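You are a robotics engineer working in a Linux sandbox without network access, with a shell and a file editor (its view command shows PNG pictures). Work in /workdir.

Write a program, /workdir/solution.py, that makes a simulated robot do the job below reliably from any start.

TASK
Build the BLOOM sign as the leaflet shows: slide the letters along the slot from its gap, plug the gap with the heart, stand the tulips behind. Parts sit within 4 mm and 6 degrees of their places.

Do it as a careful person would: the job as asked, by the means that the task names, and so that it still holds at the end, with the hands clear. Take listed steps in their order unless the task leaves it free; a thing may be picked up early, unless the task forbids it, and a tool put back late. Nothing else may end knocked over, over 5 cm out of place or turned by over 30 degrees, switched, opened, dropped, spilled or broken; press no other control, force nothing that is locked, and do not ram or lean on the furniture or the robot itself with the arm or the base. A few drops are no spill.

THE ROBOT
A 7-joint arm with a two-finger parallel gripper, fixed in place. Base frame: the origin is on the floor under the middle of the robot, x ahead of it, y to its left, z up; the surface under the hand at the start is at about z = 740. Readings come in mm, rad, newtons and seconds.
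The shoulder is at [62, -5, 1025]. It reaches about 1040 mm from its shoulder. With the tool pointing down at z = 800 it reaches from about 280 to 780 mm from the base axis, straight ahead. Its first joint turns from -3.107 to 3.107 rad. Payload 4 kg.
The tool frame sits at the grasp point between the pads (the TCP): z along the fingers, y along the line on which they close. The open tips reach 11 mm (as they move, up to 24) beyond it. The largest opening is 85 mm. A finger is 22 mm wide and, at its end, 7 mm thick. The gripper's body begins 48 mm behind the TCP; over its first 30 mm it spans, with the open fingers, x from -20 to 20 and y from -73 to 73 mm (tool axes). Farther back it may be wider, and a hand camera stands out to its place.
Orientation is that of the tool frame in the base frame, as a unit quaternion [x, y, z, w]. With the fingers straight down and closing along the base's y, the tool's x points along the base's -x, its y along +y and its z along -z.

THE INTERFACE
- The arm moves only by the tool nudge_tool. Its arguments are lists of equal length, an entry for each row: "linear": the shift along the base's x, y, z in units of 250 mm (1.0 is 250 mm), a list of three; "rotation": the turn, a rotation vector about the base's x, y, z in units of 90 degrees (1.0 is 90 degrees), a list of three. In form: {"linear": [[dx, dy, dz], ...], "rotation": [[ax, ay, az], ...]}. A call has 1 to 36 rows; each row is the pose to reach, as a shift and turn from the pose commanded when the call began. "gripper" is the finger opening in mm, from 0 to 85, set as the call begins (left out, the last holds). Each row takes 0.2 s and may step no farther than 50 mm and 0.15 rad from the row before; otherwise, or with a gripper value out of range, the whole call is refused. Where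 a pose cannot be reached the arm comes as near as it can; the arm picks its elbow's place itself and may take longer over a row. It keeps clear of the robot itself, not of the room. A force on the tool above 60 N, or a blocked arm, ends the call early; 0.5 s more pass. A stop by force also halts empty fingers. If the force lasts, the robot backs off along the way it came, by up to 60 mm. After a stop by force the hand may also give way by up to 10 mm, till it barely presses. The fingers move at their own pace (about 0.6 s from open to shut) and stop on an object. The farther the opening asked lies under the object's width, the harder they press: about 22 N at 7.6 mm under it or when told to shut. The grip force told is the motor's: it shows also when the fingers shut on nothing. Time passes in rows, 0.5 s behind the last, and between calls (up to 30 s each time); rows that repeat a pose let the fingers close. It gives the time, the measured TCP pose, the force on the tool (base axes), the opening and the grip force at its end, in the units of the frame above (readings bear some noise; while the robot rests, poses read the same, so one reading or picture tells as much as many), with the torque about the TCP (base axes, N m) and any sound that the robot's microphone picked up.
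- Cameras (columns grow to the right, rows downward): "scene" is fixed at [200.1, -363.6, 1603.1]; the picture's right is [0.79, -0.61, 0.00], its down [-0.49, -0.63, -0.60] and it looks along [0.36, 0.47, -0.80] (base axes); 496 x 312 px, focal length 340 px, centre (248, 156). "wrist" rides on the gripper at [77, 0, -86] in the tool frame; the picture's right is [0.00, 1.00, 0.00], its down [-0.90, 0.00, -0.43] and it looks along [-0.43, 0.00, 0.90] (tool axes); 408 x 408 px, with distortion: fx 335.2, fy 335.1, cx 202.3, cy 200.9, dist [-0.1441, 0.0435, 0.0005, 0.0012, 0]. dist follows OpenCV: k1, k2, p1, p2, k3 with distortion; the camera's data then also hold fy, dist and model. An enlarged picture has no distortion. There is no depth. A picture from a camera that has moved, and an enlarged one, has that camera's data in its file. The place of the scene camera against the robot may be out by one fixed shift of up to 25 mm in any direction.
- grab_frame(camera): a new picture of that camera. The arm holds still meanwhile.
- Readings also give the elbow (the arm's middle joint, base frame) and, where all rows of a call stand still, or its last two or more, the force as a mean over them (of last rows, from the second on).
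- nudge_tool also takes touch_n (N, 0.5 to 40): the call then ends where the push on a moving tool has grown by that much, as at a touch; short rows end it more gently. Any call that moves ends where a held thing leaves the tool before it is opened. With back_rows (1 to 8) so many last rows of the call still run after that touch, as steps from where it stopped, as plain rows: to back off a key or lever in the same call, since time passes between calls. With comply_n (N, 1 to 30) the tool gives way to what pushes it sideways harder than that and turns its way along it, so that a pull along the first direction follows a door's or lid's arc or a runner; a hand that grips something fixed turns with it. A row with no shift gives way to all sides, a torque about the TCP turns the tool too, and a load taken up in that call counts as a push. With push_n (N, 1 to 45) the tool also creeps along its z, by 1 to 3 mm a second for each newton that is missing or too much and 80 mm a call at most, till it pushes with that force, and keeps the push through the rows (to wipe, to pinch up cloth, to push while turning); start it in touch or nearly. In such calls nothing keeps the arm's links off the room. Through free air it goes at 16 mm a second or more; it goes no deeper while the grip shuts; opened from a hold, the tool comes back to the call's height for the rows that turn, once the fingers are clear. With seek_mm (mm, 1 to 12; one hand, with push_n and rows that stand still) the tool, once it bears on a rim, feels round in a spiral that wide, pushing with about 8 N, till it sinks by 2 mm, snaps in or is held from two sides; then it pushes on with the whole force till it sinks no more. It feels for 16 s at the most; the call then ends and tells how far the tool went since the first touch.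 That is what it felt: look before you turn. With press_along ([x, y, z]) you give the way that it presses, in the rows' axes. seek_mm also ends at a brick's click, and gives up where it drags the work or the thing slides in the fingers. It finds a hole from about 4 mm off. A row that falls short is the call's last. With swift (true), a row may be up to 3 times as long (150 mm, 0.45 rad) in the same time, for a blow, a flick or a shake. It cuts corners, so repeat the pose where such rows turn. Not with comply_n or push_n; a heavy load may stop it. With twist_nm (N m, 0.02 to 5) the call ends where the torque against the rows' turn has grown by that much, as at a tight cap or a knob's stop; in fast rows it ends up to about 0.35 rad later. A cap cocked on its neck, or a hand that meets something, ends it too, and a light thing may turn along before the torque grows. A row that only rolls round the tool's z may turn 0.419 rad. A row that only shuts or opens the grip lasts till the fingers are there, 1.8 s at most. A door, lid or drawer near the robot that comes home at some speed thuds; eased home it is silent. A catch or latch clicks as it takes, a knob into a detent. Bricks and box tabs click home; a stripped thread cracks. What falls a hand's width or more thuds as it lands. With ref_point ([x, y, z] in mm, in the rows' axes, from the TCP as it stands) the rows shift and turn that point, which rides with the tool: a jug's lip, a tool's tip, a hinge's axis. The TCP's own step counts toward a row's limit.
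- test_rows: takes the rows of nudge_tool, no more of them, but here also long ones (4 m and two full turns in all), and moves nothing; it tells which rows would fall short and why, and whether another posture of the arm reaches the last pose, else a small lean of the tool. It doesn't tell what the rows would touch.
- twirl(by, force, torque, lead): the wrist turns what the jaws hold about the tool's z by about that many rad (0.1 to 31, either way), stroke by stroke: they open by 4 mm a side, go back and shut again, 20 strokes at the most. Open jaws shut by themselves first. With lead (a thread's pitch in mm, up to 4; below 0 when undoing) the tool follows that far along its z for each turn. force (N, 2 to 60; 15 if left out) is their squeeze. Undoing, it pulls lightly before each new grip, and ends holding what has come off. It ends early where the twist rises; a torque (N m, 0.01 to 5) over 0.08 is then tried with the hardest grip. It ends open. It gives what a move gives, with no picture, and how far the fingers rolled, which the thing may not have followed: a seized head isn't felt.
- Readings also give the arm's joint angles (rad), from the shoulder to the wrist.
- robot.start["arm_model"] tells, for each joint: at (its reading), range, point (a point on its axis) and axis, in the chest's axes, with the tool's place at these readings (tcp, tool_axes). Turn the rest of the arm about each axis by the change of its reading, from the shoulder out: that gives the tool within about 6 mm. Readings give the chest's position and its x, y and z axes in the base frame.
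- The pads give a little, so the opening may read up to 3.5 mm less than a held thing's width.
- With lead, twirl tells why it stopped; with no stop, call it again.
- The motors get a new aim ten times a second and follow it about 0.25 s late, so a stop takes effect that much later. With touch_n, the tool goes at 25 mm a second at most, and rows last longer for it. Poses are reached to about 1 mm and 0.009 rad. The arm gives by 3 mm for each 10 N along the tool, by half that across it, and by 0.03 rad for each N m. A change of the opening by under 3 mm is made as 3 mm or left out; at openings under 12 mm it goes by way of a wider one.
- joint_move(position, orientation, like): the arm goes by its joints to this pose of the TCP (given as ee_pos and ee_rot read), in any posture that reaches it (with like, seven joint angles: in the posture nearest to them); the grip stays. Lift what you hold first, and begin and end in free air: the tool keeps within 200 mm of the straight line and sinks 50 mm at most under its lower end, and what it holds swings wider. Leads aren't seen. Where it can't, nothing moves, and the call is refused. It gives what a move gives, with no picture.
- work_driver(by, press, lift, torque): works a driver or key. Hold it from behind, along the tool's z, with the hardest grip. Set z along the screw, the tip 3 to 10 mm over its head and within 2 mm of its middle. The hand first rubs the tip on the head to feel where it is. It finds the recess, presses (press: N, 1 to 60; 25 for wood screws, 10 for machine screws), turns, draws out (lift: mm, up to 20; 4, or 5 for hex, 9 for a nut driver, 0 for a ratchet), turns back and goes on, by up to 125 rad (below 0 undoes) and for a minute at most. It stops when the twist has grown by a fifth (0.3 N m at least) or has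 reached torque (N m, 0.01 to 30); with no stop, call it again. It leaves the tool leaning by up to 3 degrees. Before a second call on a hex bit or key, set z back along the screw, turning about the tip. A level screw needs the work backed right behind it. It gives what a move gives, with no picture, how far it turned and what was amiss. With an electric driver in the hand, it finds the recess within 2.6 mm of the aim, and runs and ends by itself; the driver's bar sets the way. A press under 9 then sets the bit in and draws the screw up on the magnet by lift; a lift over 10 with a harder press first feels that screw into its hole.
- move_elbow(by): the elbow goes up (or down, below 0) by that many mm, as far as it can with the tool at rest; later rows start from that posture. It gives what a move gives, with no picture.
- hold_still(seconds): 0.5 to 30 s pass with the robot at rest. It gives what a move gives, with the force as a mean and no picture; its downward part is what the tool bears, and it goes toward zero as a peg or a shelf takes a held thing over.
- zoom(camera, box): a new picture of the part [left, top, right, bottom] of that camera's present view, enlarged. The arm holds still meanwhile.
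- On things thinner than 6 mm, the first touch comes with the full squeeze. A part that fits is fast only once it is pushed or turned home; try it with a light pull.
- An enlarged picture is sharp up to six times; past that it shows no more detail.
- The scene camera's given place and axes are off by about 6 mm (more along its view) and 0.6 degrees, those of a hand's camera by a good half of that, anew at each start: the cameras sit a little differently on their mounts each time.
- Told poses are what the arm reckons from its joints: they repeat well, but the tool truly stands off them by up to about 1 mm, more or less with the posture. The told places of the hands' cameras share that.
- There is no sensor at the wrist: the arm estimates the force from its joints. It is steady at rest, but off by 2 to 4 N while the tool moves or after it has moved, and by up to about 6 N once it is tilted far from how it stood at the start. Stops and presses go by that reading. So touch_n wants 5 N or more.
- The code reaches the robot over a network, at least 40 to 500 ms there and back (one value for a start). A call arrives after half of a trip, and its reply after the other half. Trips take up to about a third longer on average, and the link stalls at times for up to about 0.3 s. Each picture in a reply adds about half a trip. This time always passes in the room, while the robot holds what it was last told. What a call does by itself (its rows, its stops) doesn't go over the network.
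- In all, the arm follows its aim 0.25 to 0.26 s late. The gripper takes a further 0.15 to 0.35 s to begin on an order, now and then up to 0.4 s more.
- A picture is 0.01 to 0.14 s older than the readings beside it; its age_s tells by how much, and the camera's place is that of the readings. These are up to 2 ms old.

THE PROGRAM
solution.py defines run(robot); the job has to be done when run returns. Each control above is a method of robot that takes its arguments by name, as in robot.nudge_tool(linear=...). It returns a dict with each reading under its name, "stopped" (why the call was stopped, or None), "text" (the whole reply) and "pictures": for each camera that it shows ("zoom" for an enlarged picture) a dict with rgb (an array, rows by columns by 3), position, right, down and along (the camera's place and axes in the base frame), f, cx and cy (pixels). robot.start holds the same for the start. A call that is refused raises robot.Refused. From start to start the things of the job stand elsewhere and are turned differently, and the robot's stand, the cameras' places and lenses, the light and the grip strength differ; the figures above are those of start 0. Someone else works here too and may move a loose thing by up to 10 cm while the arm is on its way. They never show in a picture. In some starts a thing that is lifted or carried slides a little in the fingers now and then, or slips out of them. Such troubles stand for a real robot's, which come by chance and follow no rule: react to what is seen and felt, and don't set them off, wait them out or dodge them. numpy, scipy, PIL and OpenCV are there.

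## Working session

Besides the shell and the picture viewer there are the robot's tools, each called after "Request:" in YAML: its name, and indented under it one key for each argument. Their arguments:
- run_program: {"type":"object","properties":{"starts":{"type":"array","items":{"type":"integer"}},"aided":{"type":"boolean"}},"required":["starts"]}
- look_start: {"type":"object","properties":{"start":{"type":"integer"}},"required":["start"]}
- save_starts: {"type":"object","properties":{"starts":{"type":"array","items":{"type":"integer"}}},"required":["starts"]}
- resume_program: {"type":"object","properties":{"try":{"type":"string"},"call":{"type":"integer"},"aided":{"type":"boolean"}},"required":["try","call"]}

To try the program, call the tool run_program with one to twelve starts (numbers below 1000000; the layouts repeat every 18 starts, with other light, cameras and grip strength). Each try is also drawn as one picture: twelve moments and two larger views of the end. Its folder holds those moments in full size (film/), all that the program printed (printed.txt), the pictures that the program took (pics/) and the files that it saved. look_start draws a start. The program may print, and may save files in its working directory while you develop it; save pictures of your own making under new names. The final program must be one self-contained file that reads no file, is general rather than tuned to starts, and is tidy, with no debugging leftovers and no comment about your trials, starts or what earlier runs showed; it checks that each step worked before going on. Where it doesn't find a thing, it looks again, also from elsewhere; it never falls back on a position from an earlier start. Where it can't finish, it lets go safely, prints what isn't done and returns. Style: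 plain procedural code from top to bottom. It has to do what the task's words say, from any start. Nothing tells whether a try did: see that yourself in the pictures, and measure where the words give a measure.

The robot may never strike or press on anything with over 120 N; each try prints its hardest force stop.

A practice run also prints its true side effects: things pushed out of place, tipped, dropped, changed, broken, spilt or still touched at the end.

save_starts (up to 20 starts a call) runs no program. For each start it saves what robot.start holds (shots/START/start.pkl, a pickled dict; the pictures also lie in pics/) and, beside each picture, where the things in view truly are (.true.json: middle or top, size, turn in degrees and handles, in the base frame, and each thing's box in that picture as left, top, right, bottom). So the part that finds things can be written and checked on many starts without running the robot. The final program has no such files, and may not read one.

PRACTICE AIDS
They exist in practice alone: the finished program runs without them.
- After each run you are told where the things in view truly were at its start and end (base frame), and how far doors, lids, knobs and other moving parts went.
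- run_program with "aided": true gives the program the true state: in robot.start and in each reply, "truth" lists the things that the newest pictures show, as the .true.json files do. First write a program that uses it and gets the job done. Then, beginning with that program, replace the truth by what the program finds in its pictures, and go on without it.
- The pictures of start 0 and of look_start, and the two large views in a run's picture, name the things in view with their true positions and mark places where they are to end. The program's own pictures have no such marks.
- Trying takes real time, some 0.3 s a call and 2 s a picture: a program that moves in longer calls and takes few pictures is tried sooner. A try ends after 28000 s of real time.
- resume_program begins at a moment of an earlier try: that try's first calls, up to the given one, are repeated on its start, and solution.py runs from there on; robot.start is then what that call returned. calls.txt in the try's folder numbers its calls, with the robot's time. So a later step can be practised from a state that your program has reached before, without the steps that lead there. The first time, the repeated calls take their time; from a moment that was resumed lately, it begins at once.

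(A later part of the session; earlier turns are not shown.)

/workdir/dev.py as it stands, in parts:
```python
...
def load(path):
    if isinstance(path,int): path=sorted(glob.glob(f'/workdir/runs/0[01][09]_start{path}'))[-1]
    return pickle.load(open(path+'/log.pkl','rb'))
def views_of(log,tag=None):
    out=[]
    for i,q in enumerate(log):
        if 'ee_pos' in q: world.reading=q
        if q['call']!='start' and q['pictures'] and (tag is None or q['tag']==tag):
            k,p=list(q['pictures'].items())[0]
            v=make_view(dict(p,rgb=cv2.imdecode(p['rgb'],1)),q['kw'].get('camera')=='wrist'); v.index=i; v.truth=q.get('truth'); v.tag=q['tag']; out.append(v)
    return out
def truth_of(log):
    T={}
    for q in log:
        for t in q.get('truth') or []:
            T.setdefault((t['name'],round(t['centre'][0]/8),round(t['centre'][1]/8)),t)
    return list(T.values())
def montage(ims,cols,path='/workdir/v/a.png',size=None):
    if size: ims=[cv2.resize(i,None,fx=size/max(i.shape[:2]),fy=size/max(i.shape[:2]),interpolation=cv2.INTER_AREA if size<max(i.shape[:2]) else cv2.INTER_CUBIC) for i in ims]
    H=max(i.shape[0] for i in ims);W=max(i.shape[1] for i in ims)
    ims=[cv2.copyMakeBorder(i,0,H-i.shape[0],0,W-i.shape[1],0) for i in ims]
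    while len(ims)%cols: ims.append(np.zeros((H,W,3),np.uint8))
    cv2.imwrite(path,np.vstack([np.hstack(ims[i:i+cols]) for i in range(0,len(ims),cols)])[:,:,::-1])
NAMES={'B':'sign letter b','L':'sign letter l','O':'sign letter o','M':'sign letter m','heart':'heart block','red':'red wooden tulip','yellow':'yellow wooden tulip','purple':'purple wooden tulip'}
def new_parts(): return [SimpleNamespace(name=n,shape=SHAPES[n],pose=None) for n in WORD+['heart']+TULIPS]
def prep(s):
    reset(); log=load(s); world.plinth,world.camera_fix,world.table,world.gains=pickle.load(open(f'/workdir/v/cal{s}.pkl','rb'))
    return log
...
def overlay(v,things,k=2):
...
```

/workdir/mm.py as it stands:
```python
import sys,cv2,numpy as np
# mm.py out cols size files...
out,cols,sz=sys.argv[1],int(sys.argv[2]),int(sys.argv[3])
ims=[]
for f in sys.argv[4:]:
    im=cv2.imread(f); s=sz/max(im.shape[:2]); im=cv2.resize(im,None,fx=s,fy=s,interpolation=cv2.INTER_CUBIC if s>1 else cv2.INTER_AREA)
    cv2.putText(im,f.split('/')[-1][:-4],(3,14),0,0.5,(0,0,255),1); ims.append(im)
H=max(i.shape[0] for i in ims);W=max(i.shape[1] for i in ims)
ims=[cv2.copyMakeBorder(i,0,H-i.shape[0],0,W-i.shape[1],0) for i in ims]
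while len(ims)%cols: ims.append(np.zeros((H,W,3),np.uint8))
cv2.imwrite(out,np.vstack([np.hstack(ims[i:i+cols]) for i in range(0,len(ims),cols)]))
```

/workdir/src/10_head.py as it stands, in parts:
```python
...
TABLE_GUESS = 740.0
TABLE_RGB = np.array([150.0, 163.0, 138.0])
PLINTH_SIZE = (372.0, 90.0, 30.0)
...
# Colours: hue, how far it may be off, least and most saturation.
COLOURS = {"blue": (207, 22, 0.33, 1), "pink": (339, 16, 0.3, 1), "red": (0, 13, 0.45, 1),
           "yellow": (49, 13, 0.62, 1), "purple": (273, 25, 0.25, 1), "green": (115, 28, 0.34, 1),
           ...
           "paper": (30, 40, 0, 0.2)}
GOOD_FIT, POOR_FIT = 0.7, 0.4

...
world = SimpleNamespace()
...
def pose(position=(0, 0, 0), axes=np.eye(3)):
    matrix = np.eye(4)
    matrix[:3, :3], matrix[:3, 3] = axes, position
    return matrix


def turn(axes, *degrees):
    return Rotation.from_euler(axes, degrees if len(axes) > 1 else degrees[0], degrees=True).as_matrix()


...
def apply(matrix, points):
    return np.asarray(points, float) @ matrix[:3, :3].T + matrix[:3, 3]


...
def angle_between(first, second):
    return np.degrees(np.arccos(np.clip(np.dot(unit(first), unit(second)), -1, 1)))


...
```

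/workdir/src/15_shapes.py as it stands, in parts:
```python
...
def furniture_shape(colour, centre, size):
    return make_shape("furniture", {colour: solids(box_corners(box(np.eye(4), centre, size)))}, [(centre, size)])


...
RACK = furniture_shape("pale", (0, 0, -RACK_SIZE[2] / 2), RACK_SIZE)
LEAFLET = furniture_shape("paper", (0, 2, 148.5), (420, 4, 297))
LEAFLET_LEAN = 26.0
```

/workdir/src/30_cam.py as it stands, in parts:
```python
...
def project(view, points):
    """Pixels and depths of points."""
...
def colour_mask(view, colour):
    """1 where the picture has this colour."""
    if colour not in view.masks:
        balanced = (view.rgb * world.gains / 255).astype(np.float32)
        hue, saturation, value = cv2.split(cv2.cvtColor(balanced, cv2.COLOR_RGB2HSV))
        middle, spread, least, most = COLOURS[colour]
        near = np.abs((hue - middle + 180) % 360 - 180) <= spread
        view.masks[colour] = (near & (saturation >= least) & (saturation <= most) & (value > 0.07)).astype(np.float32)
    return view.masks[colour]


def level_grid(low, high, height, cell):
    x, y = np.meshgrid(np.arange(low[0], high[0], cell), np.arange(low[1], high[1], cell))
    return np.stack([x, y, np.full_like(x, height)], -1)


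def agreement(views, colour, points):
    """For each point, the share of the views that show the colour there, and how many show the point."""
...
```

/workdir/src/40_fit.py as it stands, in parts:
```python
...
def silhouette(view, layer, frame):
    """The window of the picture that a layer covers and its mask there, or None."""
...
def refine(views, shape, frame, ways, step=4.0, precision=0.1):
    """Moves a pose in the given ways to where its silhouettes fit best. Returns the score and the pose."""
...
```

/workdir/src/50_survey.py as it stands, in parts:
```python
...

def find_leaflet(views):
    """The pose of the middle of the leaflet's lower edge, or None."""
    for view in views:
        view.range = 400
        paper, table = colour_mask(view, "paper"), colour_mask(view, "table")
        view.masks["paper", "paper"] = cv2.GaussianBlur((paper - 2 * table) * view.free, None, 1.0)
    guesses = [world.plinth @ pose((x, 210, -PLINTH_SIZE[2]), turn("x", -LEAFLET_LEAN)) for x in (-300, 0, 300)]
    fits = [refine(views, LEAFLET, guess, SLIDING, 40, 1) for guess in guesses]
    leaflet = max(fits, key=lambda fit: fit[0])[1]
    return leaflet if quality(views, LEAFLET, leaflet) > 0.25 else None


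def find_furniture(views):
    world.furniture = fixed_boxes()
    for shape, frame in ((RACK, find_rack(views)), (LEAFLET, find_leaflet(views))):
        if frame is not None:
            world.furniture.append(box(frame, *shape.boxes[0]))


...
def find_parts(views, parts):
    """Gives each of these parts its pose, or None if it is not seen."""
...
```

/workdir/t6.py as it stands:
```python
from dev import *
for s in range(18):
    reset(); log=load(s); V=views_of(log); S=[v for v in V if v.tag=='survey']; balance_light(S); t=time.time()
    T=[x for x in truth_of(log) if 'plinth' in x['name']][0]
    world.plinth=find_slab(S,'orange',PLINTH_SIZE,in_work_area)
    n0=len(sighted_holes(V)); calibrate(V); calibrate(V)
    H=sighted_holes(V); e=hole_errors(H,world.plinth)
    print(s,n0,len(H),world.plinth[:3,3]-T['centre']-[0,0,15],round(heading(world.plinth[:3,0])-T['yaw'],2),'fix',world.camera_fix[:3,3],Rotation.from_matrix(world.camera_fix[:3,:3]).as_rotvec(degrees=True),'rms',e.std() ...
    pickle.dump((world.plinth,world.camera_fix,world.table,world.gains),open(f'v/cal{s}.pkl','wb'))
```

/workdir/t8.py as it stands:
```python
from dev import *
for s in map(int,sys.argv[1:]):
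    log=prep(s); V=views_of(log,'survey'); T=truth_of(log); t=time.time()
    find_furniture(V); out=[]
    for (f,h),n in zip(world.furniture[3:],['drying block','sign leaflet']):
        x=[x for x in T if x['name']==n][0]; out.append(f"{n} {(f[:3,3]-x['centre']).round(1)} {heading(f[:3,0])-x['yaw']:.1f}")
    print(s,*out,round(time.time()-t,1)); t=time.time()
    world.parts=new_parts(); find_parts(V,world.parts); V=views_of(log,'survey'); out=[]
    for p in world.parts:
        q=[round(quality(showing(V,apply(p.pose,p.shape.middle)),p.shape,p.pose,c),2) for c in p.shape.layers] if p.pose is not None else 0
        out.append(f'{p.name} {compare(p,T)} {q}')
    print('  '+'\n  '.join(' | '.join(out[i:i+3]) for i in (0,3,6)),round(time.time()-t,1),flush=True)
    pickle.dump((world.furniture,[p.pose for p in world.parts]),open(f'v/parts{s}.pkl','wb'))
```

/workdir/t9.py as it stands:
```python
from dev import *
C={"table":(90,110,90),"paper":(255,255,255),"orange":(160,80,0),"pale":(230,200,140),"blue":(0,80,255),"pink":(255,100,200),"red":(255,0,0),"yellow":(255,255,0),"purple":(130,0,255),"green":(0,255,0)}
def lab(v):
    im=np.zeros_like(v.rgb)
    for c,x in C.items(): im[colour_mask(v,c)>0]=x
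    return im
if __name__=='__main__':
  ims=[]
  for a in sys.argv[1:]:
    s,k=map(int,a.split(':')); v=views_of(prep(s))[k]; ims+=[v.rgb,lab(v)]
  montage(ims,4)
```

View /workdir/v/a.png

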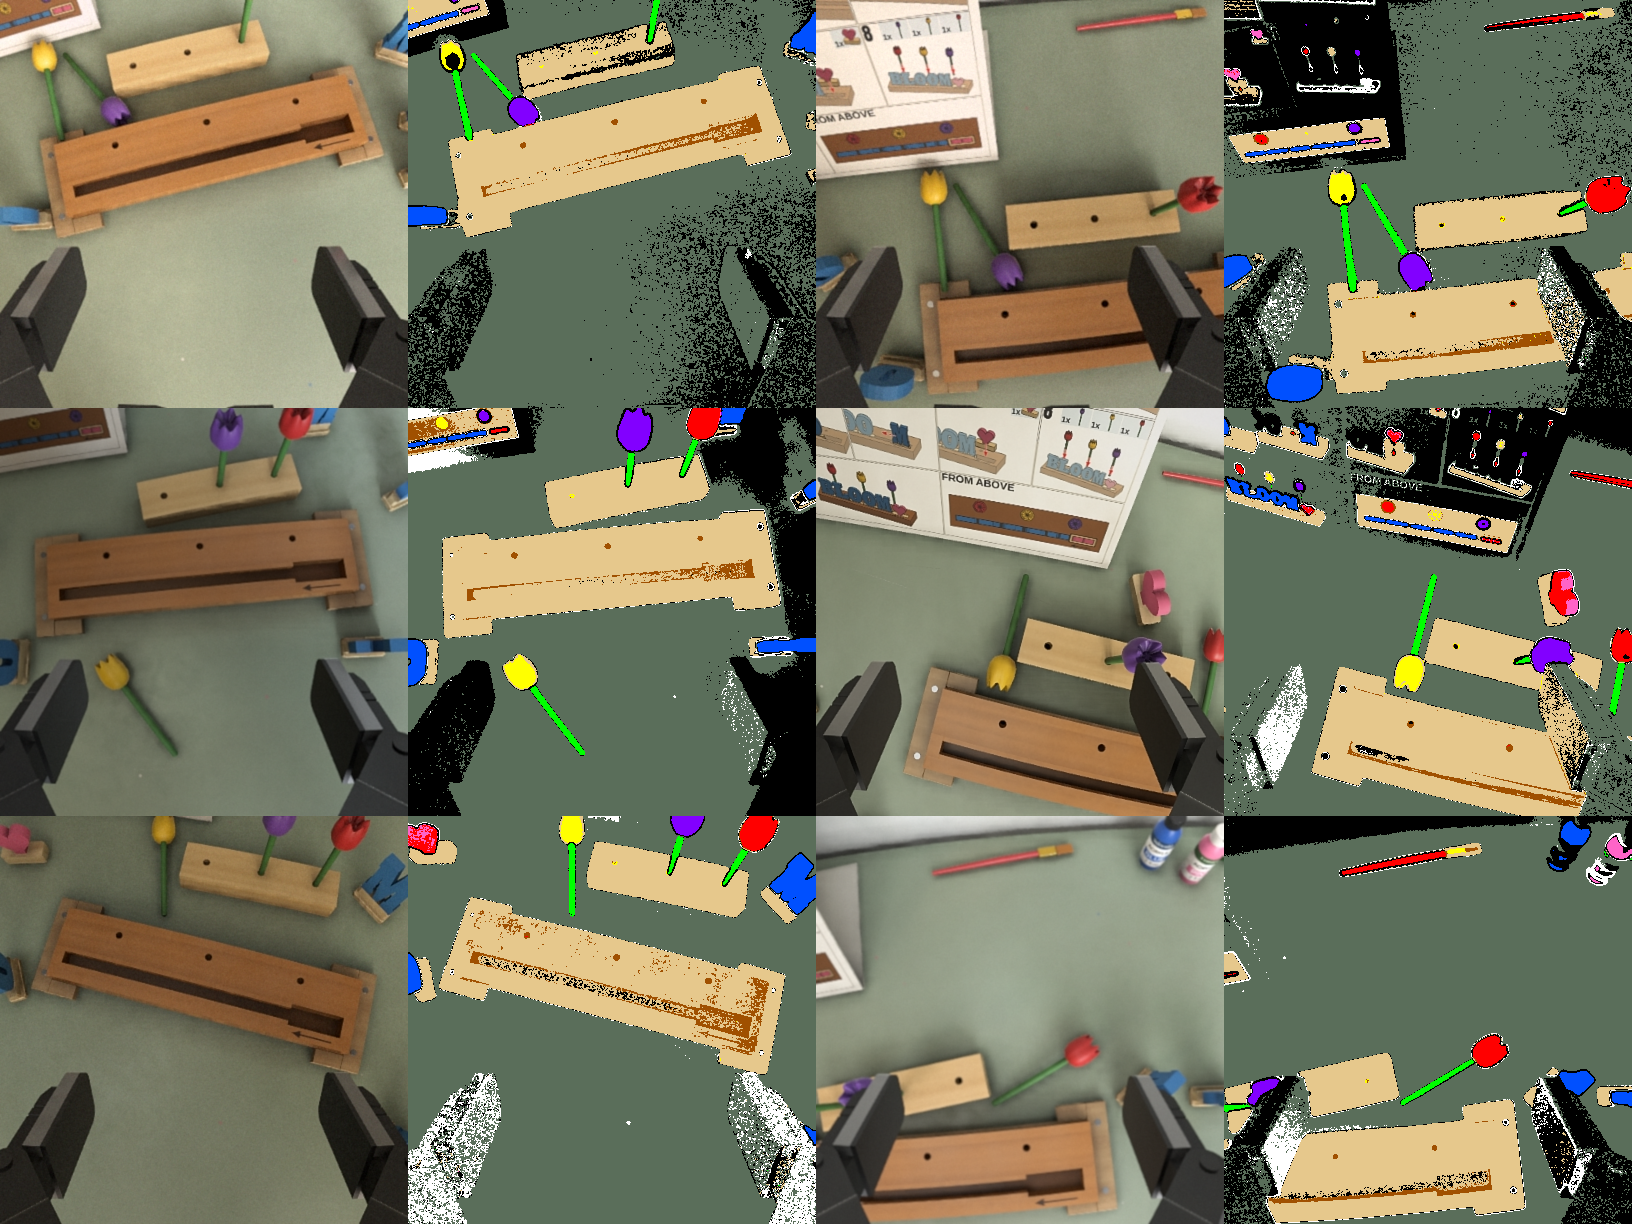

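```bash
cd /workdir && cat > t10.py <<'E'
from dev import *
from collections import defaultdict
D=defaultdict(list)
PL=furniture_shape('orange',(0,24,0),(360,30,.1)); TB=furniture_shape('table',(0,-190,-30),(300,60,.1)); CL=furniture_shape('pale',(197,0,-18),(14,120,.1))
for s in range(18):
    log=prep(s); V=views_of(log,'survey'); T=truth_of(log); S=defaultdict(list); th=[]
    for t in T:
        n=[k for k,x in NAMES.items() if x==t['name']]; R=turn('z',t['yaw']); c=np.array(t['centre'])
        if n and SHAPES[n[0]].kind!='tulip': th.append((SHAPES[n[0]].colour,SHAPES[n[0]],pose([c[0],c[1],740],R)))
        if t['name']=='drying block': th.append(('rack',RACK,pose(c+[0,0,15],R)))
        if t['name']=='sign leaflet': A=R@turn('x',-26); th.append(('paper',furniture_shape('paper',(0,0,4),(400,.1,7)),pose(c-A@[0,2,148.5],A))); th.append(('paper',LEAFLET,pose(c-A@[0,2,148.5],A)))
    P=[p for p in new_parts() if p.shape.kind=='tulip']; find_furniture(V); find_parts(V,P)
    th+=[(p.name,p.shape,p.pose) for p in P if p.pose is not None]+[('plinth',PL,world.plinth),('table',TB,world.plinth),('cleat',CL,world.plinth)]
    for v in V:
        M=[]
        for n,sh,f in th:
            for c,l in sh.layers.items():
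                d=silhouette(v,l,f)
                if d: m=np.zeros_like(v.free); m[d[0]]=d[1]; M.append((n if c==sh.colour else c,m,sh,c))
        for n,m,sh,c in M:
            for n2,m2,sh2,c2 in M:
                if m2 is not m and n2 in('blue','pink','red','yellow','purple'): m=m&(1-cv2.dilate(m2,np.ones((5,5)))) if not(n2==n) else m
            m=cv2.erode(m,np.ones((5,5)) if n not in('green','pale') else np.ones((4,4)))&v.free
            S[n].append(v.rgb[m>0]*world.gains)
    for n in S: D[n].append(np.vstack(S[n]))
pickle.dump(dict(D),open('v/col.pkl','wb'))
E
python t10.py; cat > t11.py <<'E'
from dev import *
D=pickle.load(open('v/col.pkl','rb'))
g=np.array([np.median(x/x.mean(1,keepdims=True),0) for x in D['paper']]); print(np.median(g,0),g.std(0)); g=1/np.median(g,0); print(TABLE_RGB*g)
for n in D:
    rows=[]
    for x in D[n]:
        if len(x)<30: continue
        h,s,v=cv2.cvtColor((x*g/255).astype('f4')[None],cv2.COLOR_RGB2HSV)[0].T
        if n in('red','pink'): h=(h+180)%360-180
        rows.append(np.r_[np.percentile(h,[5,50,95]),np.percentile(s,[5,50,95]),np.percentile(v,[2,50])])
    r=np.array(rows); print(f'{n:7s} hue {r[:,0].min():.0f} {np.median(r[:,0]):.0f} [{r[:,1].min():.0f} {r[:,1].max():.0f}] {np.median(r[:,2]):.0f} {r[:,2].max():.0f}  sat {r[:,3].min():.2f} {np.median(r[:,3]):.2f} [{r[:,4].min():.2f} {r[:,4].max():.2f}] {np.median(r[:,5]):.2f} {r[:,5].max():.2f} val {r[:,6].min():.2f} {np.median(r[:,7]):.2f}')
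E
python t11.py
```

```text
[1.01 1.03 0.95] [0.02 0.01 0.01]
[148.56 157.99 144.59]
blue    hue 205 209 [209 213] 213 215  sat 0.47 0.52 [0.57 0.65] 0.67 0.72 val 0.23 0.70
pale    hue 32 34 [36 49] 50 126  sat 0.07 0.15 [0.23 0.32] 0.38 0.47 val 0.18 0.60
table   hue 93 115 [119 158] 148 165  sat 0.07 0.08 [0.08 0.15] 0.12 0.16 val 0.36 0.67
rack    hue 33 35 [35 45] 42 69  sat 0.25 0.33 [0.30 0.41] 0.43 0.47 val 0.24 0.80
paper   hue 3 22 [25 231] 267 357  sat 0.00 0.01 [0.02 0.12] 0.53 0.57 val 0.24 0.82
yellow  hue 41 42 [44 49] 49 56  sat 0.54 0.64 [0.72 0.79] 0.87 0.96 val 0.19 0.78
green   hue 34 38 [99 117] 117 125  sat 0.28 0.33 [0.36 0.42] 0.48 0.55 val 0.17 0.44
plinth  hue 23 26 [26 32] 29 34  sat 0.36 0.43 [0.49 0.55] 0.57 0.60 val 0.43 0.68
pink    hue -28 -21 [-21 -16] -11 -5  sat 0.10 0.46 [0.48 0.54] 0.56 0.59 val 0.18 0.66
red     hue -7 -2 [-2 1] 4 6  sat 0.40 0.52 [0.62 0.73] 0.73 0.84 val 0.20 0.71
purple  hue 254 261 [260 269] 272 280  sat 0.37 0.41 [0.49 0.54] 0.60 0.64 val 0.13 0.53
cleat   hue 24 28 [29 39] 36 222  sat 0.08 0.10 [0.28 0.38] 0.47 0.52 val 0.38 0.64
```

```bash
cd /workdir && python - <<'E'
s=open('src/10_head.py').read()
old=s[s.index('COLOURS ='):s.index('GOOD_FIT')]
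new='''COLOURS = {"blue": (210, 20, 0.3, 1), "pink": (340, 14, 0.27, 1), "red": (2, 11, 0.38, 1),
           "yellow": (50, 11, 0.5, 1), "purple": (266, 22, 0.27, 1), "green": (108, 30, 0.26, 1),
           "orange": (27, 10, 0.43, 1), "pale": (39, 15, 0.15, 0.47), "table": (130, 60, 0.055, 0.24)}
'''
s=s.replace(old,new).replace("[150.0, 163.0, 138.0]","[147.0, 159.0, 144.0]")
open('src/10_head.py','w').write(s)
s=open('src/30_cam.py').read()
s=s.replace('''    """1 where the picture has this colour."""
''','''    """1 where the picture has this colour; a printed sheet is anything but the table."""
    if colour == "print":
        return 1 - colour_mask(view, "table")
''')
open('src/30_cam.py','w').write(s)
s=open('src/15_shapes.py').read()
s=s.replace('''LEAFLET = furniture_shape("paper", (0, 2, 148.5), (420, 4, 297))
LEAFLET_LEAN = 26.0
''','''LEAFLET = furniture_shape("print", (0, 2, 148.5), (420, 4, 297))
LEAFLET_LEAN = turn("x", -26)
''')
open('src/15_shapes.py','w').write(s)
s=open('src/50_survey.py').read()
old=s[s.index('def find_leaflet'):s.index('def find_furniture')]
new='''def find_leaflet(views):
    """The pose of the middle of the leaflet's lower edge, or None."""
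    for view in views:
        view.range = 400
    strip = level_grid((-200, -30), (200, -8), 0, 5)
    best = 0, None
    for x in (-300, 0, 300):
        guess = world.plinth @ pose((x, 210, -PLINTH_SIZE[2]), LEAFLET_LEAN)
        value, leaflet = refine(views, LEAFLET, guess, SLIDING, 40, 1)
        in_front = agreement(views, "table", apply(leaflet, strip @ LEAFLET_LEAN))[0].mean()
        if value > best[0] and in_front > 0.5 and angle_between(leaflet[:3, 0], guess[:3, 0]) < 45:
            best = value, leaflet
    return best[1]


'''
s=s.replace(old,new)
open('src/50_survey.py','w').write(s)
E
python t4.py | tr '|' '\n' | awk '{print $1,$2,$3,$4}' | tr '\n' ';'; (python t6.py | cut -c1-40 | tr '\n' ';') ; (python t8.py 0 1 2 3 4 5 6 7 8 > v/o1.txt & python t8.py 9 10 11 12 13 14 15 16 17 > v/o2.txt; wait); sed -i 's/np.float64//g' v/o1.txt v/o2.txt; grep -h drying v/o1.txt v/o2.txt; grep -c NONE v/o1.txt v/o2.txt
```

```text
0 ([-6.0, 4.0], 0);1 ([9.0, 7.0], 3);2 ([-2.0, -32.0], 0);3 ([-18.0, 20.0], -3);4 ([14.0, 4.0], 0);5 ([600.0, 144.0], -90);6 ([24.0, 3.0], -3);7 ([-2.0, 12.0], 0);8 ([10.0, -24.0], 0);9 ([-14.0, -4.0], 0);10 ([588.0, -92.0], -90);11 ([5.0, -8.0], -3);12 ([14.0, 6.0], 0);13 ([6.0, -12.0], 0);14 ([-2.0, -28.0], 0);15 ([592.0, -88.0], -90);16 ([596.0, 124.0], -90);17 ([6.0, 4.0], 0);18 ([2.0, 4.0], 0);19 ([-3.0, 11.0], -3);20 ([2.0, 0.0], 0);21 ([-6.0, 12.0], 3);22 ([-18.0, 4.0], 0);23 ([580.0, 136.0], -90);24 ([-20.0, 3.0], 0);25 ([2.0, -24.0], 0);26 ([10.0, 4.0], 0);27 ([6.0, -8.0], 0);28 ([592.0, -64.0], -90);29 ([-7.0, -4.0], 3);30 ([-2.0, -10.0], 0);31 ([2.0, -4.0], 0);32 ([18.0, 20.0], 0);33 ([580.0, -72.0], -90);34 ([600.0, 116.0], -90);35 ([-14.0, 12.0], 3);0 36 36 [0.9  0.14 0.26] 0.01 fix [0.51 ;1 37 37 [ 1.39  0.21 -0.07] -0.07 fix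 [ ;2 35 35 [-1.04 -0.07  0.05] -0.02 fix [-;3 36 36 [-0.26 -0.5  -0.53] -0.04 fix [ ;4 36 36 [ 0.85  0.6  -0.29] -0.0 fix [ 0;5 36 36 [ 0.32 -0.81 -0.34] -0.01 fix [-;6 37 37 [-0.61 -0.97  0.36] 0.05 fix [ 2;7 35 35 [ 1.21  0.29 -0.44] 0.02 fix [-1;8 35 35 [ 0.48 -0.89 -0.28] -0.06 fix [-;9 35 35 [ 0.34  1.02 -0.38] 0.04 fix [1.;10 35 35 [1.66 1.16 0.48] 0.03 fix [-0.9;11 37 37 [-1.05  0.92 -0.32] 0.01 fix [-;12 37 37 [-1.27  0.15  1.13] 0.04 fix [ ;13 36 36 [-1.46 -0.34 -0.04] -0.02 fix [;14 37 37 [-0.93  0.36 -0.06] 0.01 fix [-;15 36 37 [ 0.08 -0.78  0.29] 0.02 fix [-;16 34 34 [-0.22 -1.23  0.33] -0.01 fix [;17 35 35 [-0.23 -0.22 -0.41] -0.02 fix [;0 drying block [1.5 0.6 0.3] -0.2 sign leaflet [-22.2  -0.7  -0.1] -0.1 4.4
1 drying block [ 1.1  0.9 -0.1] -0.2 sign leaflet [-8.3  2.7 -0.5] -4.8 4.7
2 drying block [-1.1 -0.3  0.1] 0.0 sign leaflet [-26.1  -1.5  -0.4] 0.2 4.4
3 drying block [ 0.3 -0.3 -0.5] -0.4 sign leaflet [-18.9  16.8  -0.9] -0.6 4.0
4 drying block [ 1.2  1.2 -0.3] 0.3 sign leaflet [-23.9  -1.7  -0.7] 0.4 4.5
5 drying block [ 0.3 -0.7 -0.3] -0.2 sign leaflet [-22.6  -5.8  -0.7] -0.1 4.7
6 drying block [-0.3 -0.6  0.4] 0.0 sign leaflet [-18.1  15.2  -0. ] 0.1 4.0
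7 drying block [ 1.4  0.3 -0.4] 0.0 sign leaflet [-24.2  -5.4  -0.8] 0.2 4.8
8 drying block [ 1.1 -0.7 -0.3] 0.3 sign leaflet [-23.8   1.6  -0.7] 0.2 3.6
9 drying block [ 0.4  1.3 -0.4] 0.0 sign leaflet [-24.6   2.6  -0.8] 0.1 4.4
10 drying block [1.3 1.9 0.5] -0.1 sign leaflet [-23.7   1.3   0.1] -0.0 4.6
11 drying block [-1.   0.6 -0.3] -0.3 sign leaflet [-17.5  16.6  -0.7] 0.7 3.5
12 drying block [-0.8 -0.1  1.1] -0.3 sign leaflet [-26.1  -1.    0.7] 0.0 4.2
13 drying block [-1.3  0.4 -0. ] -0.1 sign leaflet [-26.3  -2.3  -0.4] -0.4 4.6
14 drying block [-0.4  1.1 -0.1] 0.2 sign leaflet [-25.1  -0.6  -0.5] -0.4 4.6
15 drying block [-0.1 -0.3  0.3] -0.1 sign leaflet [ 228.9 -429.    -0.1] -3.2 4.5
16 drying block [-0.2 -1.7  0.3] 0.1 sign leaflet [-23.8  -2.3  -0.1] -0.1 4.3
17 drying block [-0.4  0.3 -0.4] -0.6 sign leaflet [-21.8  13.5  -0.8] 0.2 4.0
v/o1.txt:0
v/o2.txt:0
```

```bash
cd /workdir && cat > t12.py <<'E'
from dev import *
from t9 import lab
ims=[]
for s in (15,1,0):
    V=views_of(prep(s),'survey'); L=find_leaflet(V)
    V.sort(key=lambda v:-project(v,apply(world.plinth,[-280,220,0]))[0].clip(100,300).__sub__(project(v,apply(world.plinth,[-280,220,0]))[0]).__abs__().sum()*-1)
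    for v in V[:2]: ims+=[overlay(v,[(LEAFLET,L)],1),lab(v)]
montage(ims,4)
E
python t12.py; grep -v drying v/o1.txt | sed 's/tilt/t/g;s/yaw/y/g;s/[()]//g' | head -27
```

```text
  B [ 1.8 -0.4  1.4] t 1.1 y -0.7 [0.85, -0.18] | L [0.9 0.4 1.6] t 0.4 y 0.5 [0.8, -0.14] | O [1.  0.3 0.8] t 0.0 y 0.3 [0.82, 0.14]
  O [ 0.7 -0.8  0.8] t 0.0 y 1.6 [0.78, 0.03] | M [1.1 0.1 0.3] t 0.0 y -0.1 [0.81, -0.01] | heart [0.6 0.  2.1] t 1.3 y -0.3 [0.66, 0.28]
  red [1.3 0.5 0.6] t 1.9 [0.65, 0.53] | yellow [-0.9 -0.3  0.1] t 0.5 [0.7, 0.61] | purple [ 0.9 -0.1  3.4] t -1.2 [0.75, 0.04] 18.4
  B [1.1 0.6 1.8] t 1.5 y -0.9 [0.87, -0.38] | L [ 1.3 -0.2 -0.2] t 2.0 y -0.8 [0.88, -0.27] | O [ 1.8 -0.1  1.1] t 2.0 y 0.1 [0.86, -0.11]
  O [ 1.3 -0.8  0.4] t 0.0 y 0.7 [0.82, -0.09] | M [ 0.  -0.5  2.3] t 2.7 y -0.0 [0.89, -0.24] | heart [0.9 0.7 0.9] t 1.7 y 2.1 [0.67, 0.07]
  red [ 0.5 -1.  -1.8] t -0.6 [0.74, 0.01] | yellow [ 2.1 -1.  -1. ] t 2.4 [0.44, 0.73] | purple [ 0.2 -0.1  0.4] t -0.0 [0.63, 0.6] 27.1
  B [-1.6 -0.   0.1] t 0.0 y 0.8 [0.78, 0.18] | L [-1.7  0.2  0.1] t 0.0 y 0.0 [0.72, 0.17] | O [-1.3  0.3  0.6] t 0.0 y -0.9 [0.74, 0.17]
  O [-0.6  0.4  0.6] t 0.0 y 0.3 [0.82, 0.3] | M [-0.8 -0.6  0.1] t 0.0 y -0.4 [0.78, 0.19] | heart [-0.5  0.4 -0.2] t 0.0 y 0.8 [0.74, 0.32]
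  red [-0.4 -1.4  1.4] t 2.9 [0.73, 0.43] | yellow [ 0.6 -0.4  0.1] t 0.1 [0.81, 0.17] | purple [ 5.4  0.3 -1.2] t 3.9 [0.73, 0.0] 11.5
  B [-1.3 -0.1  1.6] t 2.4 y -0.2 [0.88, -0.14] | L [-0.4  0.6 -0.5] t 0.0 y -0.3 [0.8, -0.09] | O [-0.1 -1.3 -0. ] t 0.0 y -0.6 [0.77, 0.15]
  O [-0.9  0.4 -0. ] t 0.0 y -0.5 [0.78, 0.17] | M [-1.3 -1.1  1.7] t 3.2 y -1.6 [0.78, -0.14] | heart [-0.6 -0.2  0.3] t 0.9 y -0.4 [0.64, 0.2]
  red [ 0.6 -1.5  0.9] t -0.2 [0.79, 0.23] | yellow [ 0.2  0.1 -1.1] t 0.4 [0.73, 0.63] | purple [ 2.4 -4.  -1.8] t 1.8 [0.78, -0.02] 12.9
  B [ 0.7  0.2 -0.3] t 0.0 y -0.6 [0.79, 0.17] | L [1.9 1.2 2.5] t 0.7 y 1.7 [0.7, 0.12] | O [1.8 0.9 0.2] t 0.0 y 0.0 [0.82, 0.34]
  O [0.5 1.  0.2] t 0.0 y 1.3 [0.79, 0.25] | M [ 1.4  0.5 -0.3] t 0.0 y 1.1 [0.8, 0.18] | heart [0.8 1.1 2.2] t 1.6 y 0.4 [0.65, 0.34]
  red [ 1.3  0.7 -0.8] t 0.1 [0.73, 0.69] | yellow [1.4 0.6 3. ] t 0.3 [0.85, 0.06] | purple [0.7 0.4 1.3] t -0.5 [0.72, -0.06] 40.8
  B [ 0.8 -0.2 -0.3] t 0.0 y -0.6 [0.81, 0.24] | L [ 0.8 -1.2 -2.5] t 0.8 y 1.5 [0.67, 0.01] | O [ 0.5 -0.8  0.2] t 0.0 y -0.6 [0.83, 0.27]
  O [ 0.3 -1.3  0.2] t 0.0 y 0.2 [0.72, 0.22] | M [ 0.9 -0.9 -0.3] t 0.0 y -0.5 [0.8, 0.24] | heart [ 1.2 -0.1 -0.6] t 0.0 y -0.7 [0.77, 0.4]
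  red [ 1.4 -0.4  2. ] t -1.0 [0.82, 0.1] | yellow [ 1.1 -1.2 -0.2] t 1.3 [0.74, 0.67] | purple [ 1.7 -1.1  3.3] t -1.0 [0.78, 0.01] 21.8
  B [-0.3 -1.5  2.7] t 1.0 y 1.0 [0.81, -0.17] | L [-0.3 -1.8  1.1] t 1.3 y -1.3 [0.81, -0.29] | O [-0.6 -0.9  0.9] t 0.0 y -0.8 [0.77, 0.23]
  O [ 0.4 -1.1  0.9] t 0.0 y -0.2 [0.75, 0.11] | M [-0.1 -2.2  0.4] t 0.0 y 1.0 [0.82, -0.14] | heart [-0.2 -1.5  0.1] t 0.0 y -0.9 [0.73, 0.28]
  red [-0.2 -0.6 -0.1] t 0.3 [0.7, 0.5] | yellow [ 0.7 -1.6  2.7] t -1.1 [0.84, 0.09] | purple [ 0.4 -1.7  1.8] t -1.3 [0.71, -0.05] 17.2
  B [ 1.3  0.4 -0.4] t 0.0 y 0.3 [0.86, 0.1] | L [ 1.8  0.8 -6.5] t 0.6 y 0.7 [0.68, -0.05] | O [0.8 0.6 0.1] t 0.0 y 1.2 [0.81, 0.21]
  O [1.3 1.  0.1] t 0.0 y -1.1 [0.85, 0.28] | M [ 1.6 -0.1 -0.4] t 0.0 y 0.2 [0.85, 0.1] | heart [ 1.9  0.1 -3.3] t 2.6 y -0.0 [0.63, -0.01]
  red [0.5 0.2 0.9] t 1.1 [0.67, 0.49] | yellow [ 1.   0.9 -0.4] t 0.6 [0.69, 0.55] | purple [ 2.7  0.6 -0.2] t -0.9 [0.77, 0.21] 33.2
  B [-0.  -1.1 -0.3] t 0.0 y -0.3 [0.81, 0.07] | L [-0.2 -1.9 -0.3] t 0.0 y 0.7 [0.75, 0.02] | O [ 0.7 -0.1  0.2] t 0.0 y -0.4 [0.82, 0.17]
  O [ 0.9 -1.3  0.2] t 0.0 y 0.3 [0.82, 0.14] | M [ 0.9 -0.4 -0.3] t 0.0 y -1.4 [0.83, 0.1] | heart [ 1.4 -0.4 -0.5] t 0.0 y 0.4 [0.74, 0.3]
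  red [-1.3 -0.4 -0.4] t 1.4 [0.73, 0.59] | yellow [ 1.1 -0.9  1.9] t -0.9 [0.81, 0.18] | purple [ 0.6 -1.6  3.3] t -1.0 [0.75, 0.02] 9.1Traceback (most recent call last):
  File "/workdir/t12.py", line 7, in <module>
    for v in V[:2]: ims+=[overlay(v,[(LEAFLET,L)],1),lab(v)]
                                                     ~~~^^^
  File "/workdir/t9.py", line 5, in lab
    for c,x in C.items(): im[colour_mask(v,c)>0]=x
                             ~~~~~~~~~~~^^^^^
  File "<string>", line 479, in colour_mask
KeyError: 'paper'
```

View /workdir/v/a.png

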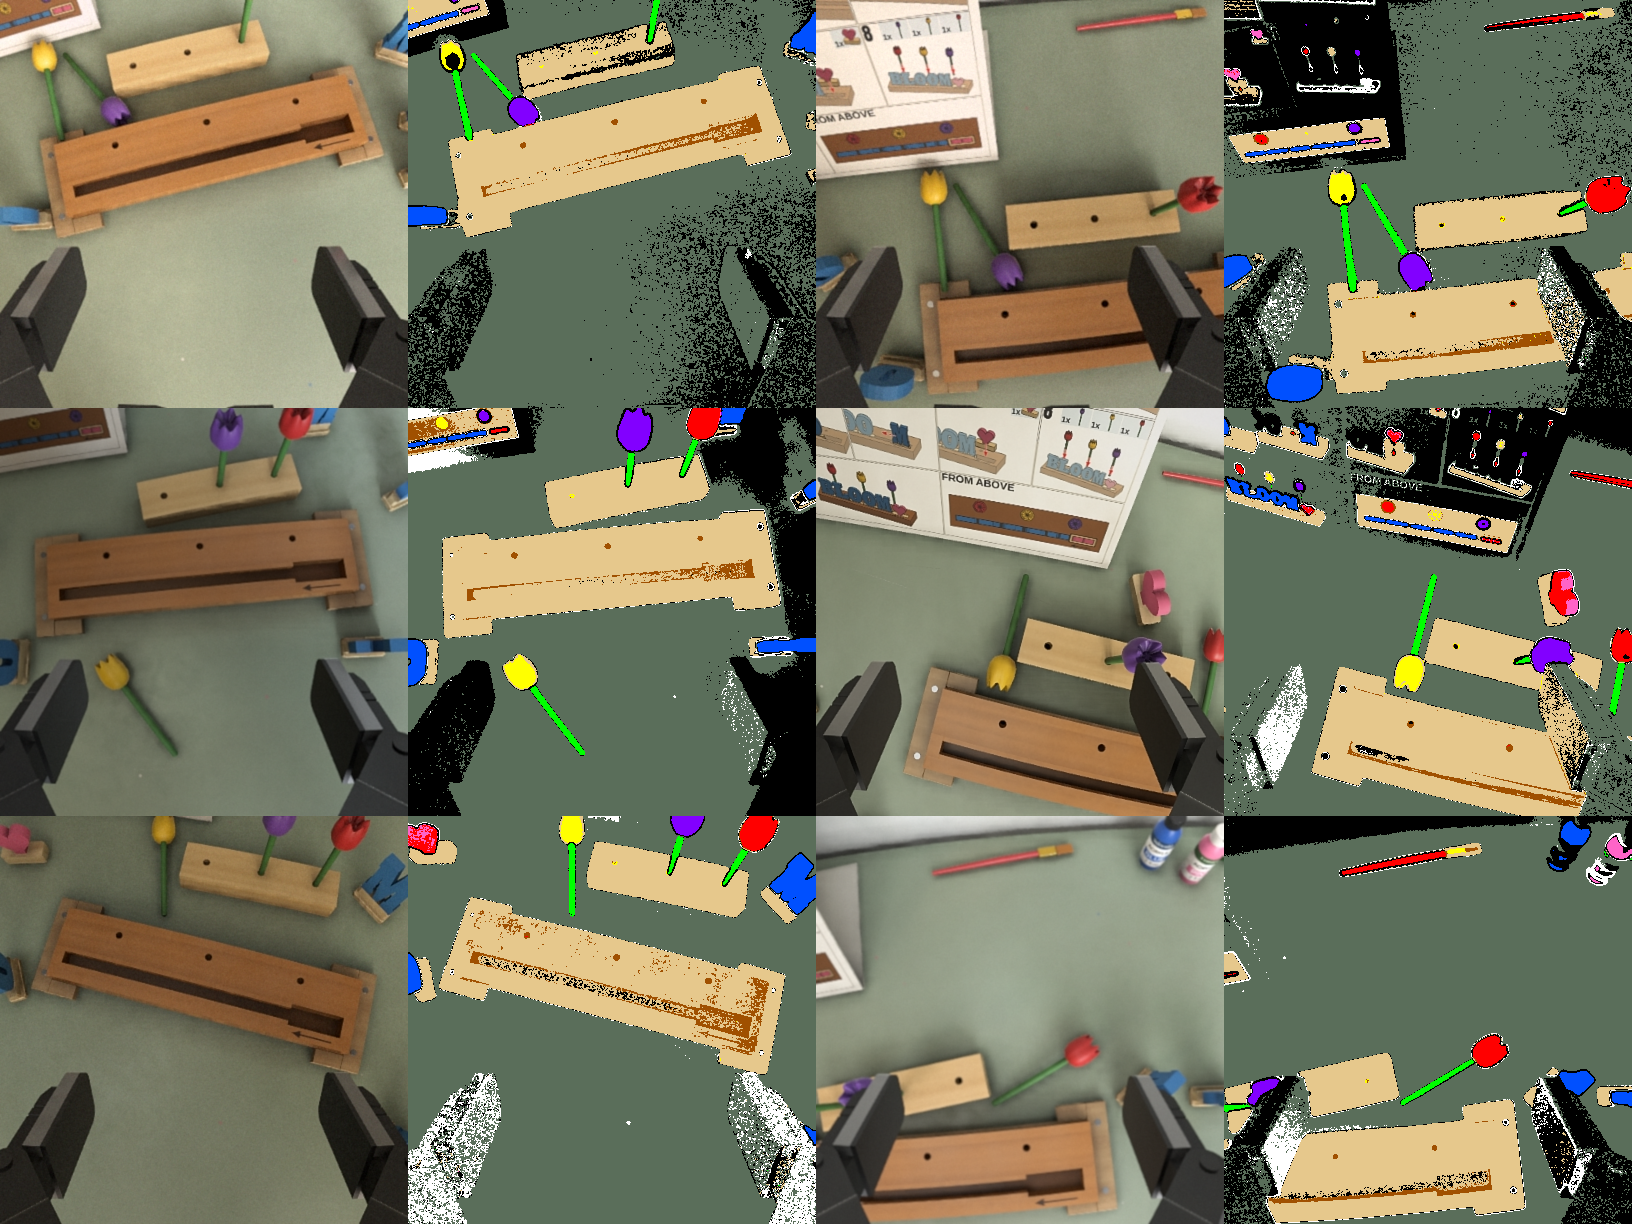

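```bash
cd /workdir && sed -i 's/"paper":(255,255,255),//; s/"orange":(160,80,0),"pale":(230,200,140)/"pale":(230,200,140),"orange":(160,80,0)/' t9.py && python t12.py && python mm.py v/a.png 1 1200 v/a.png
```

```text
(no output)
```

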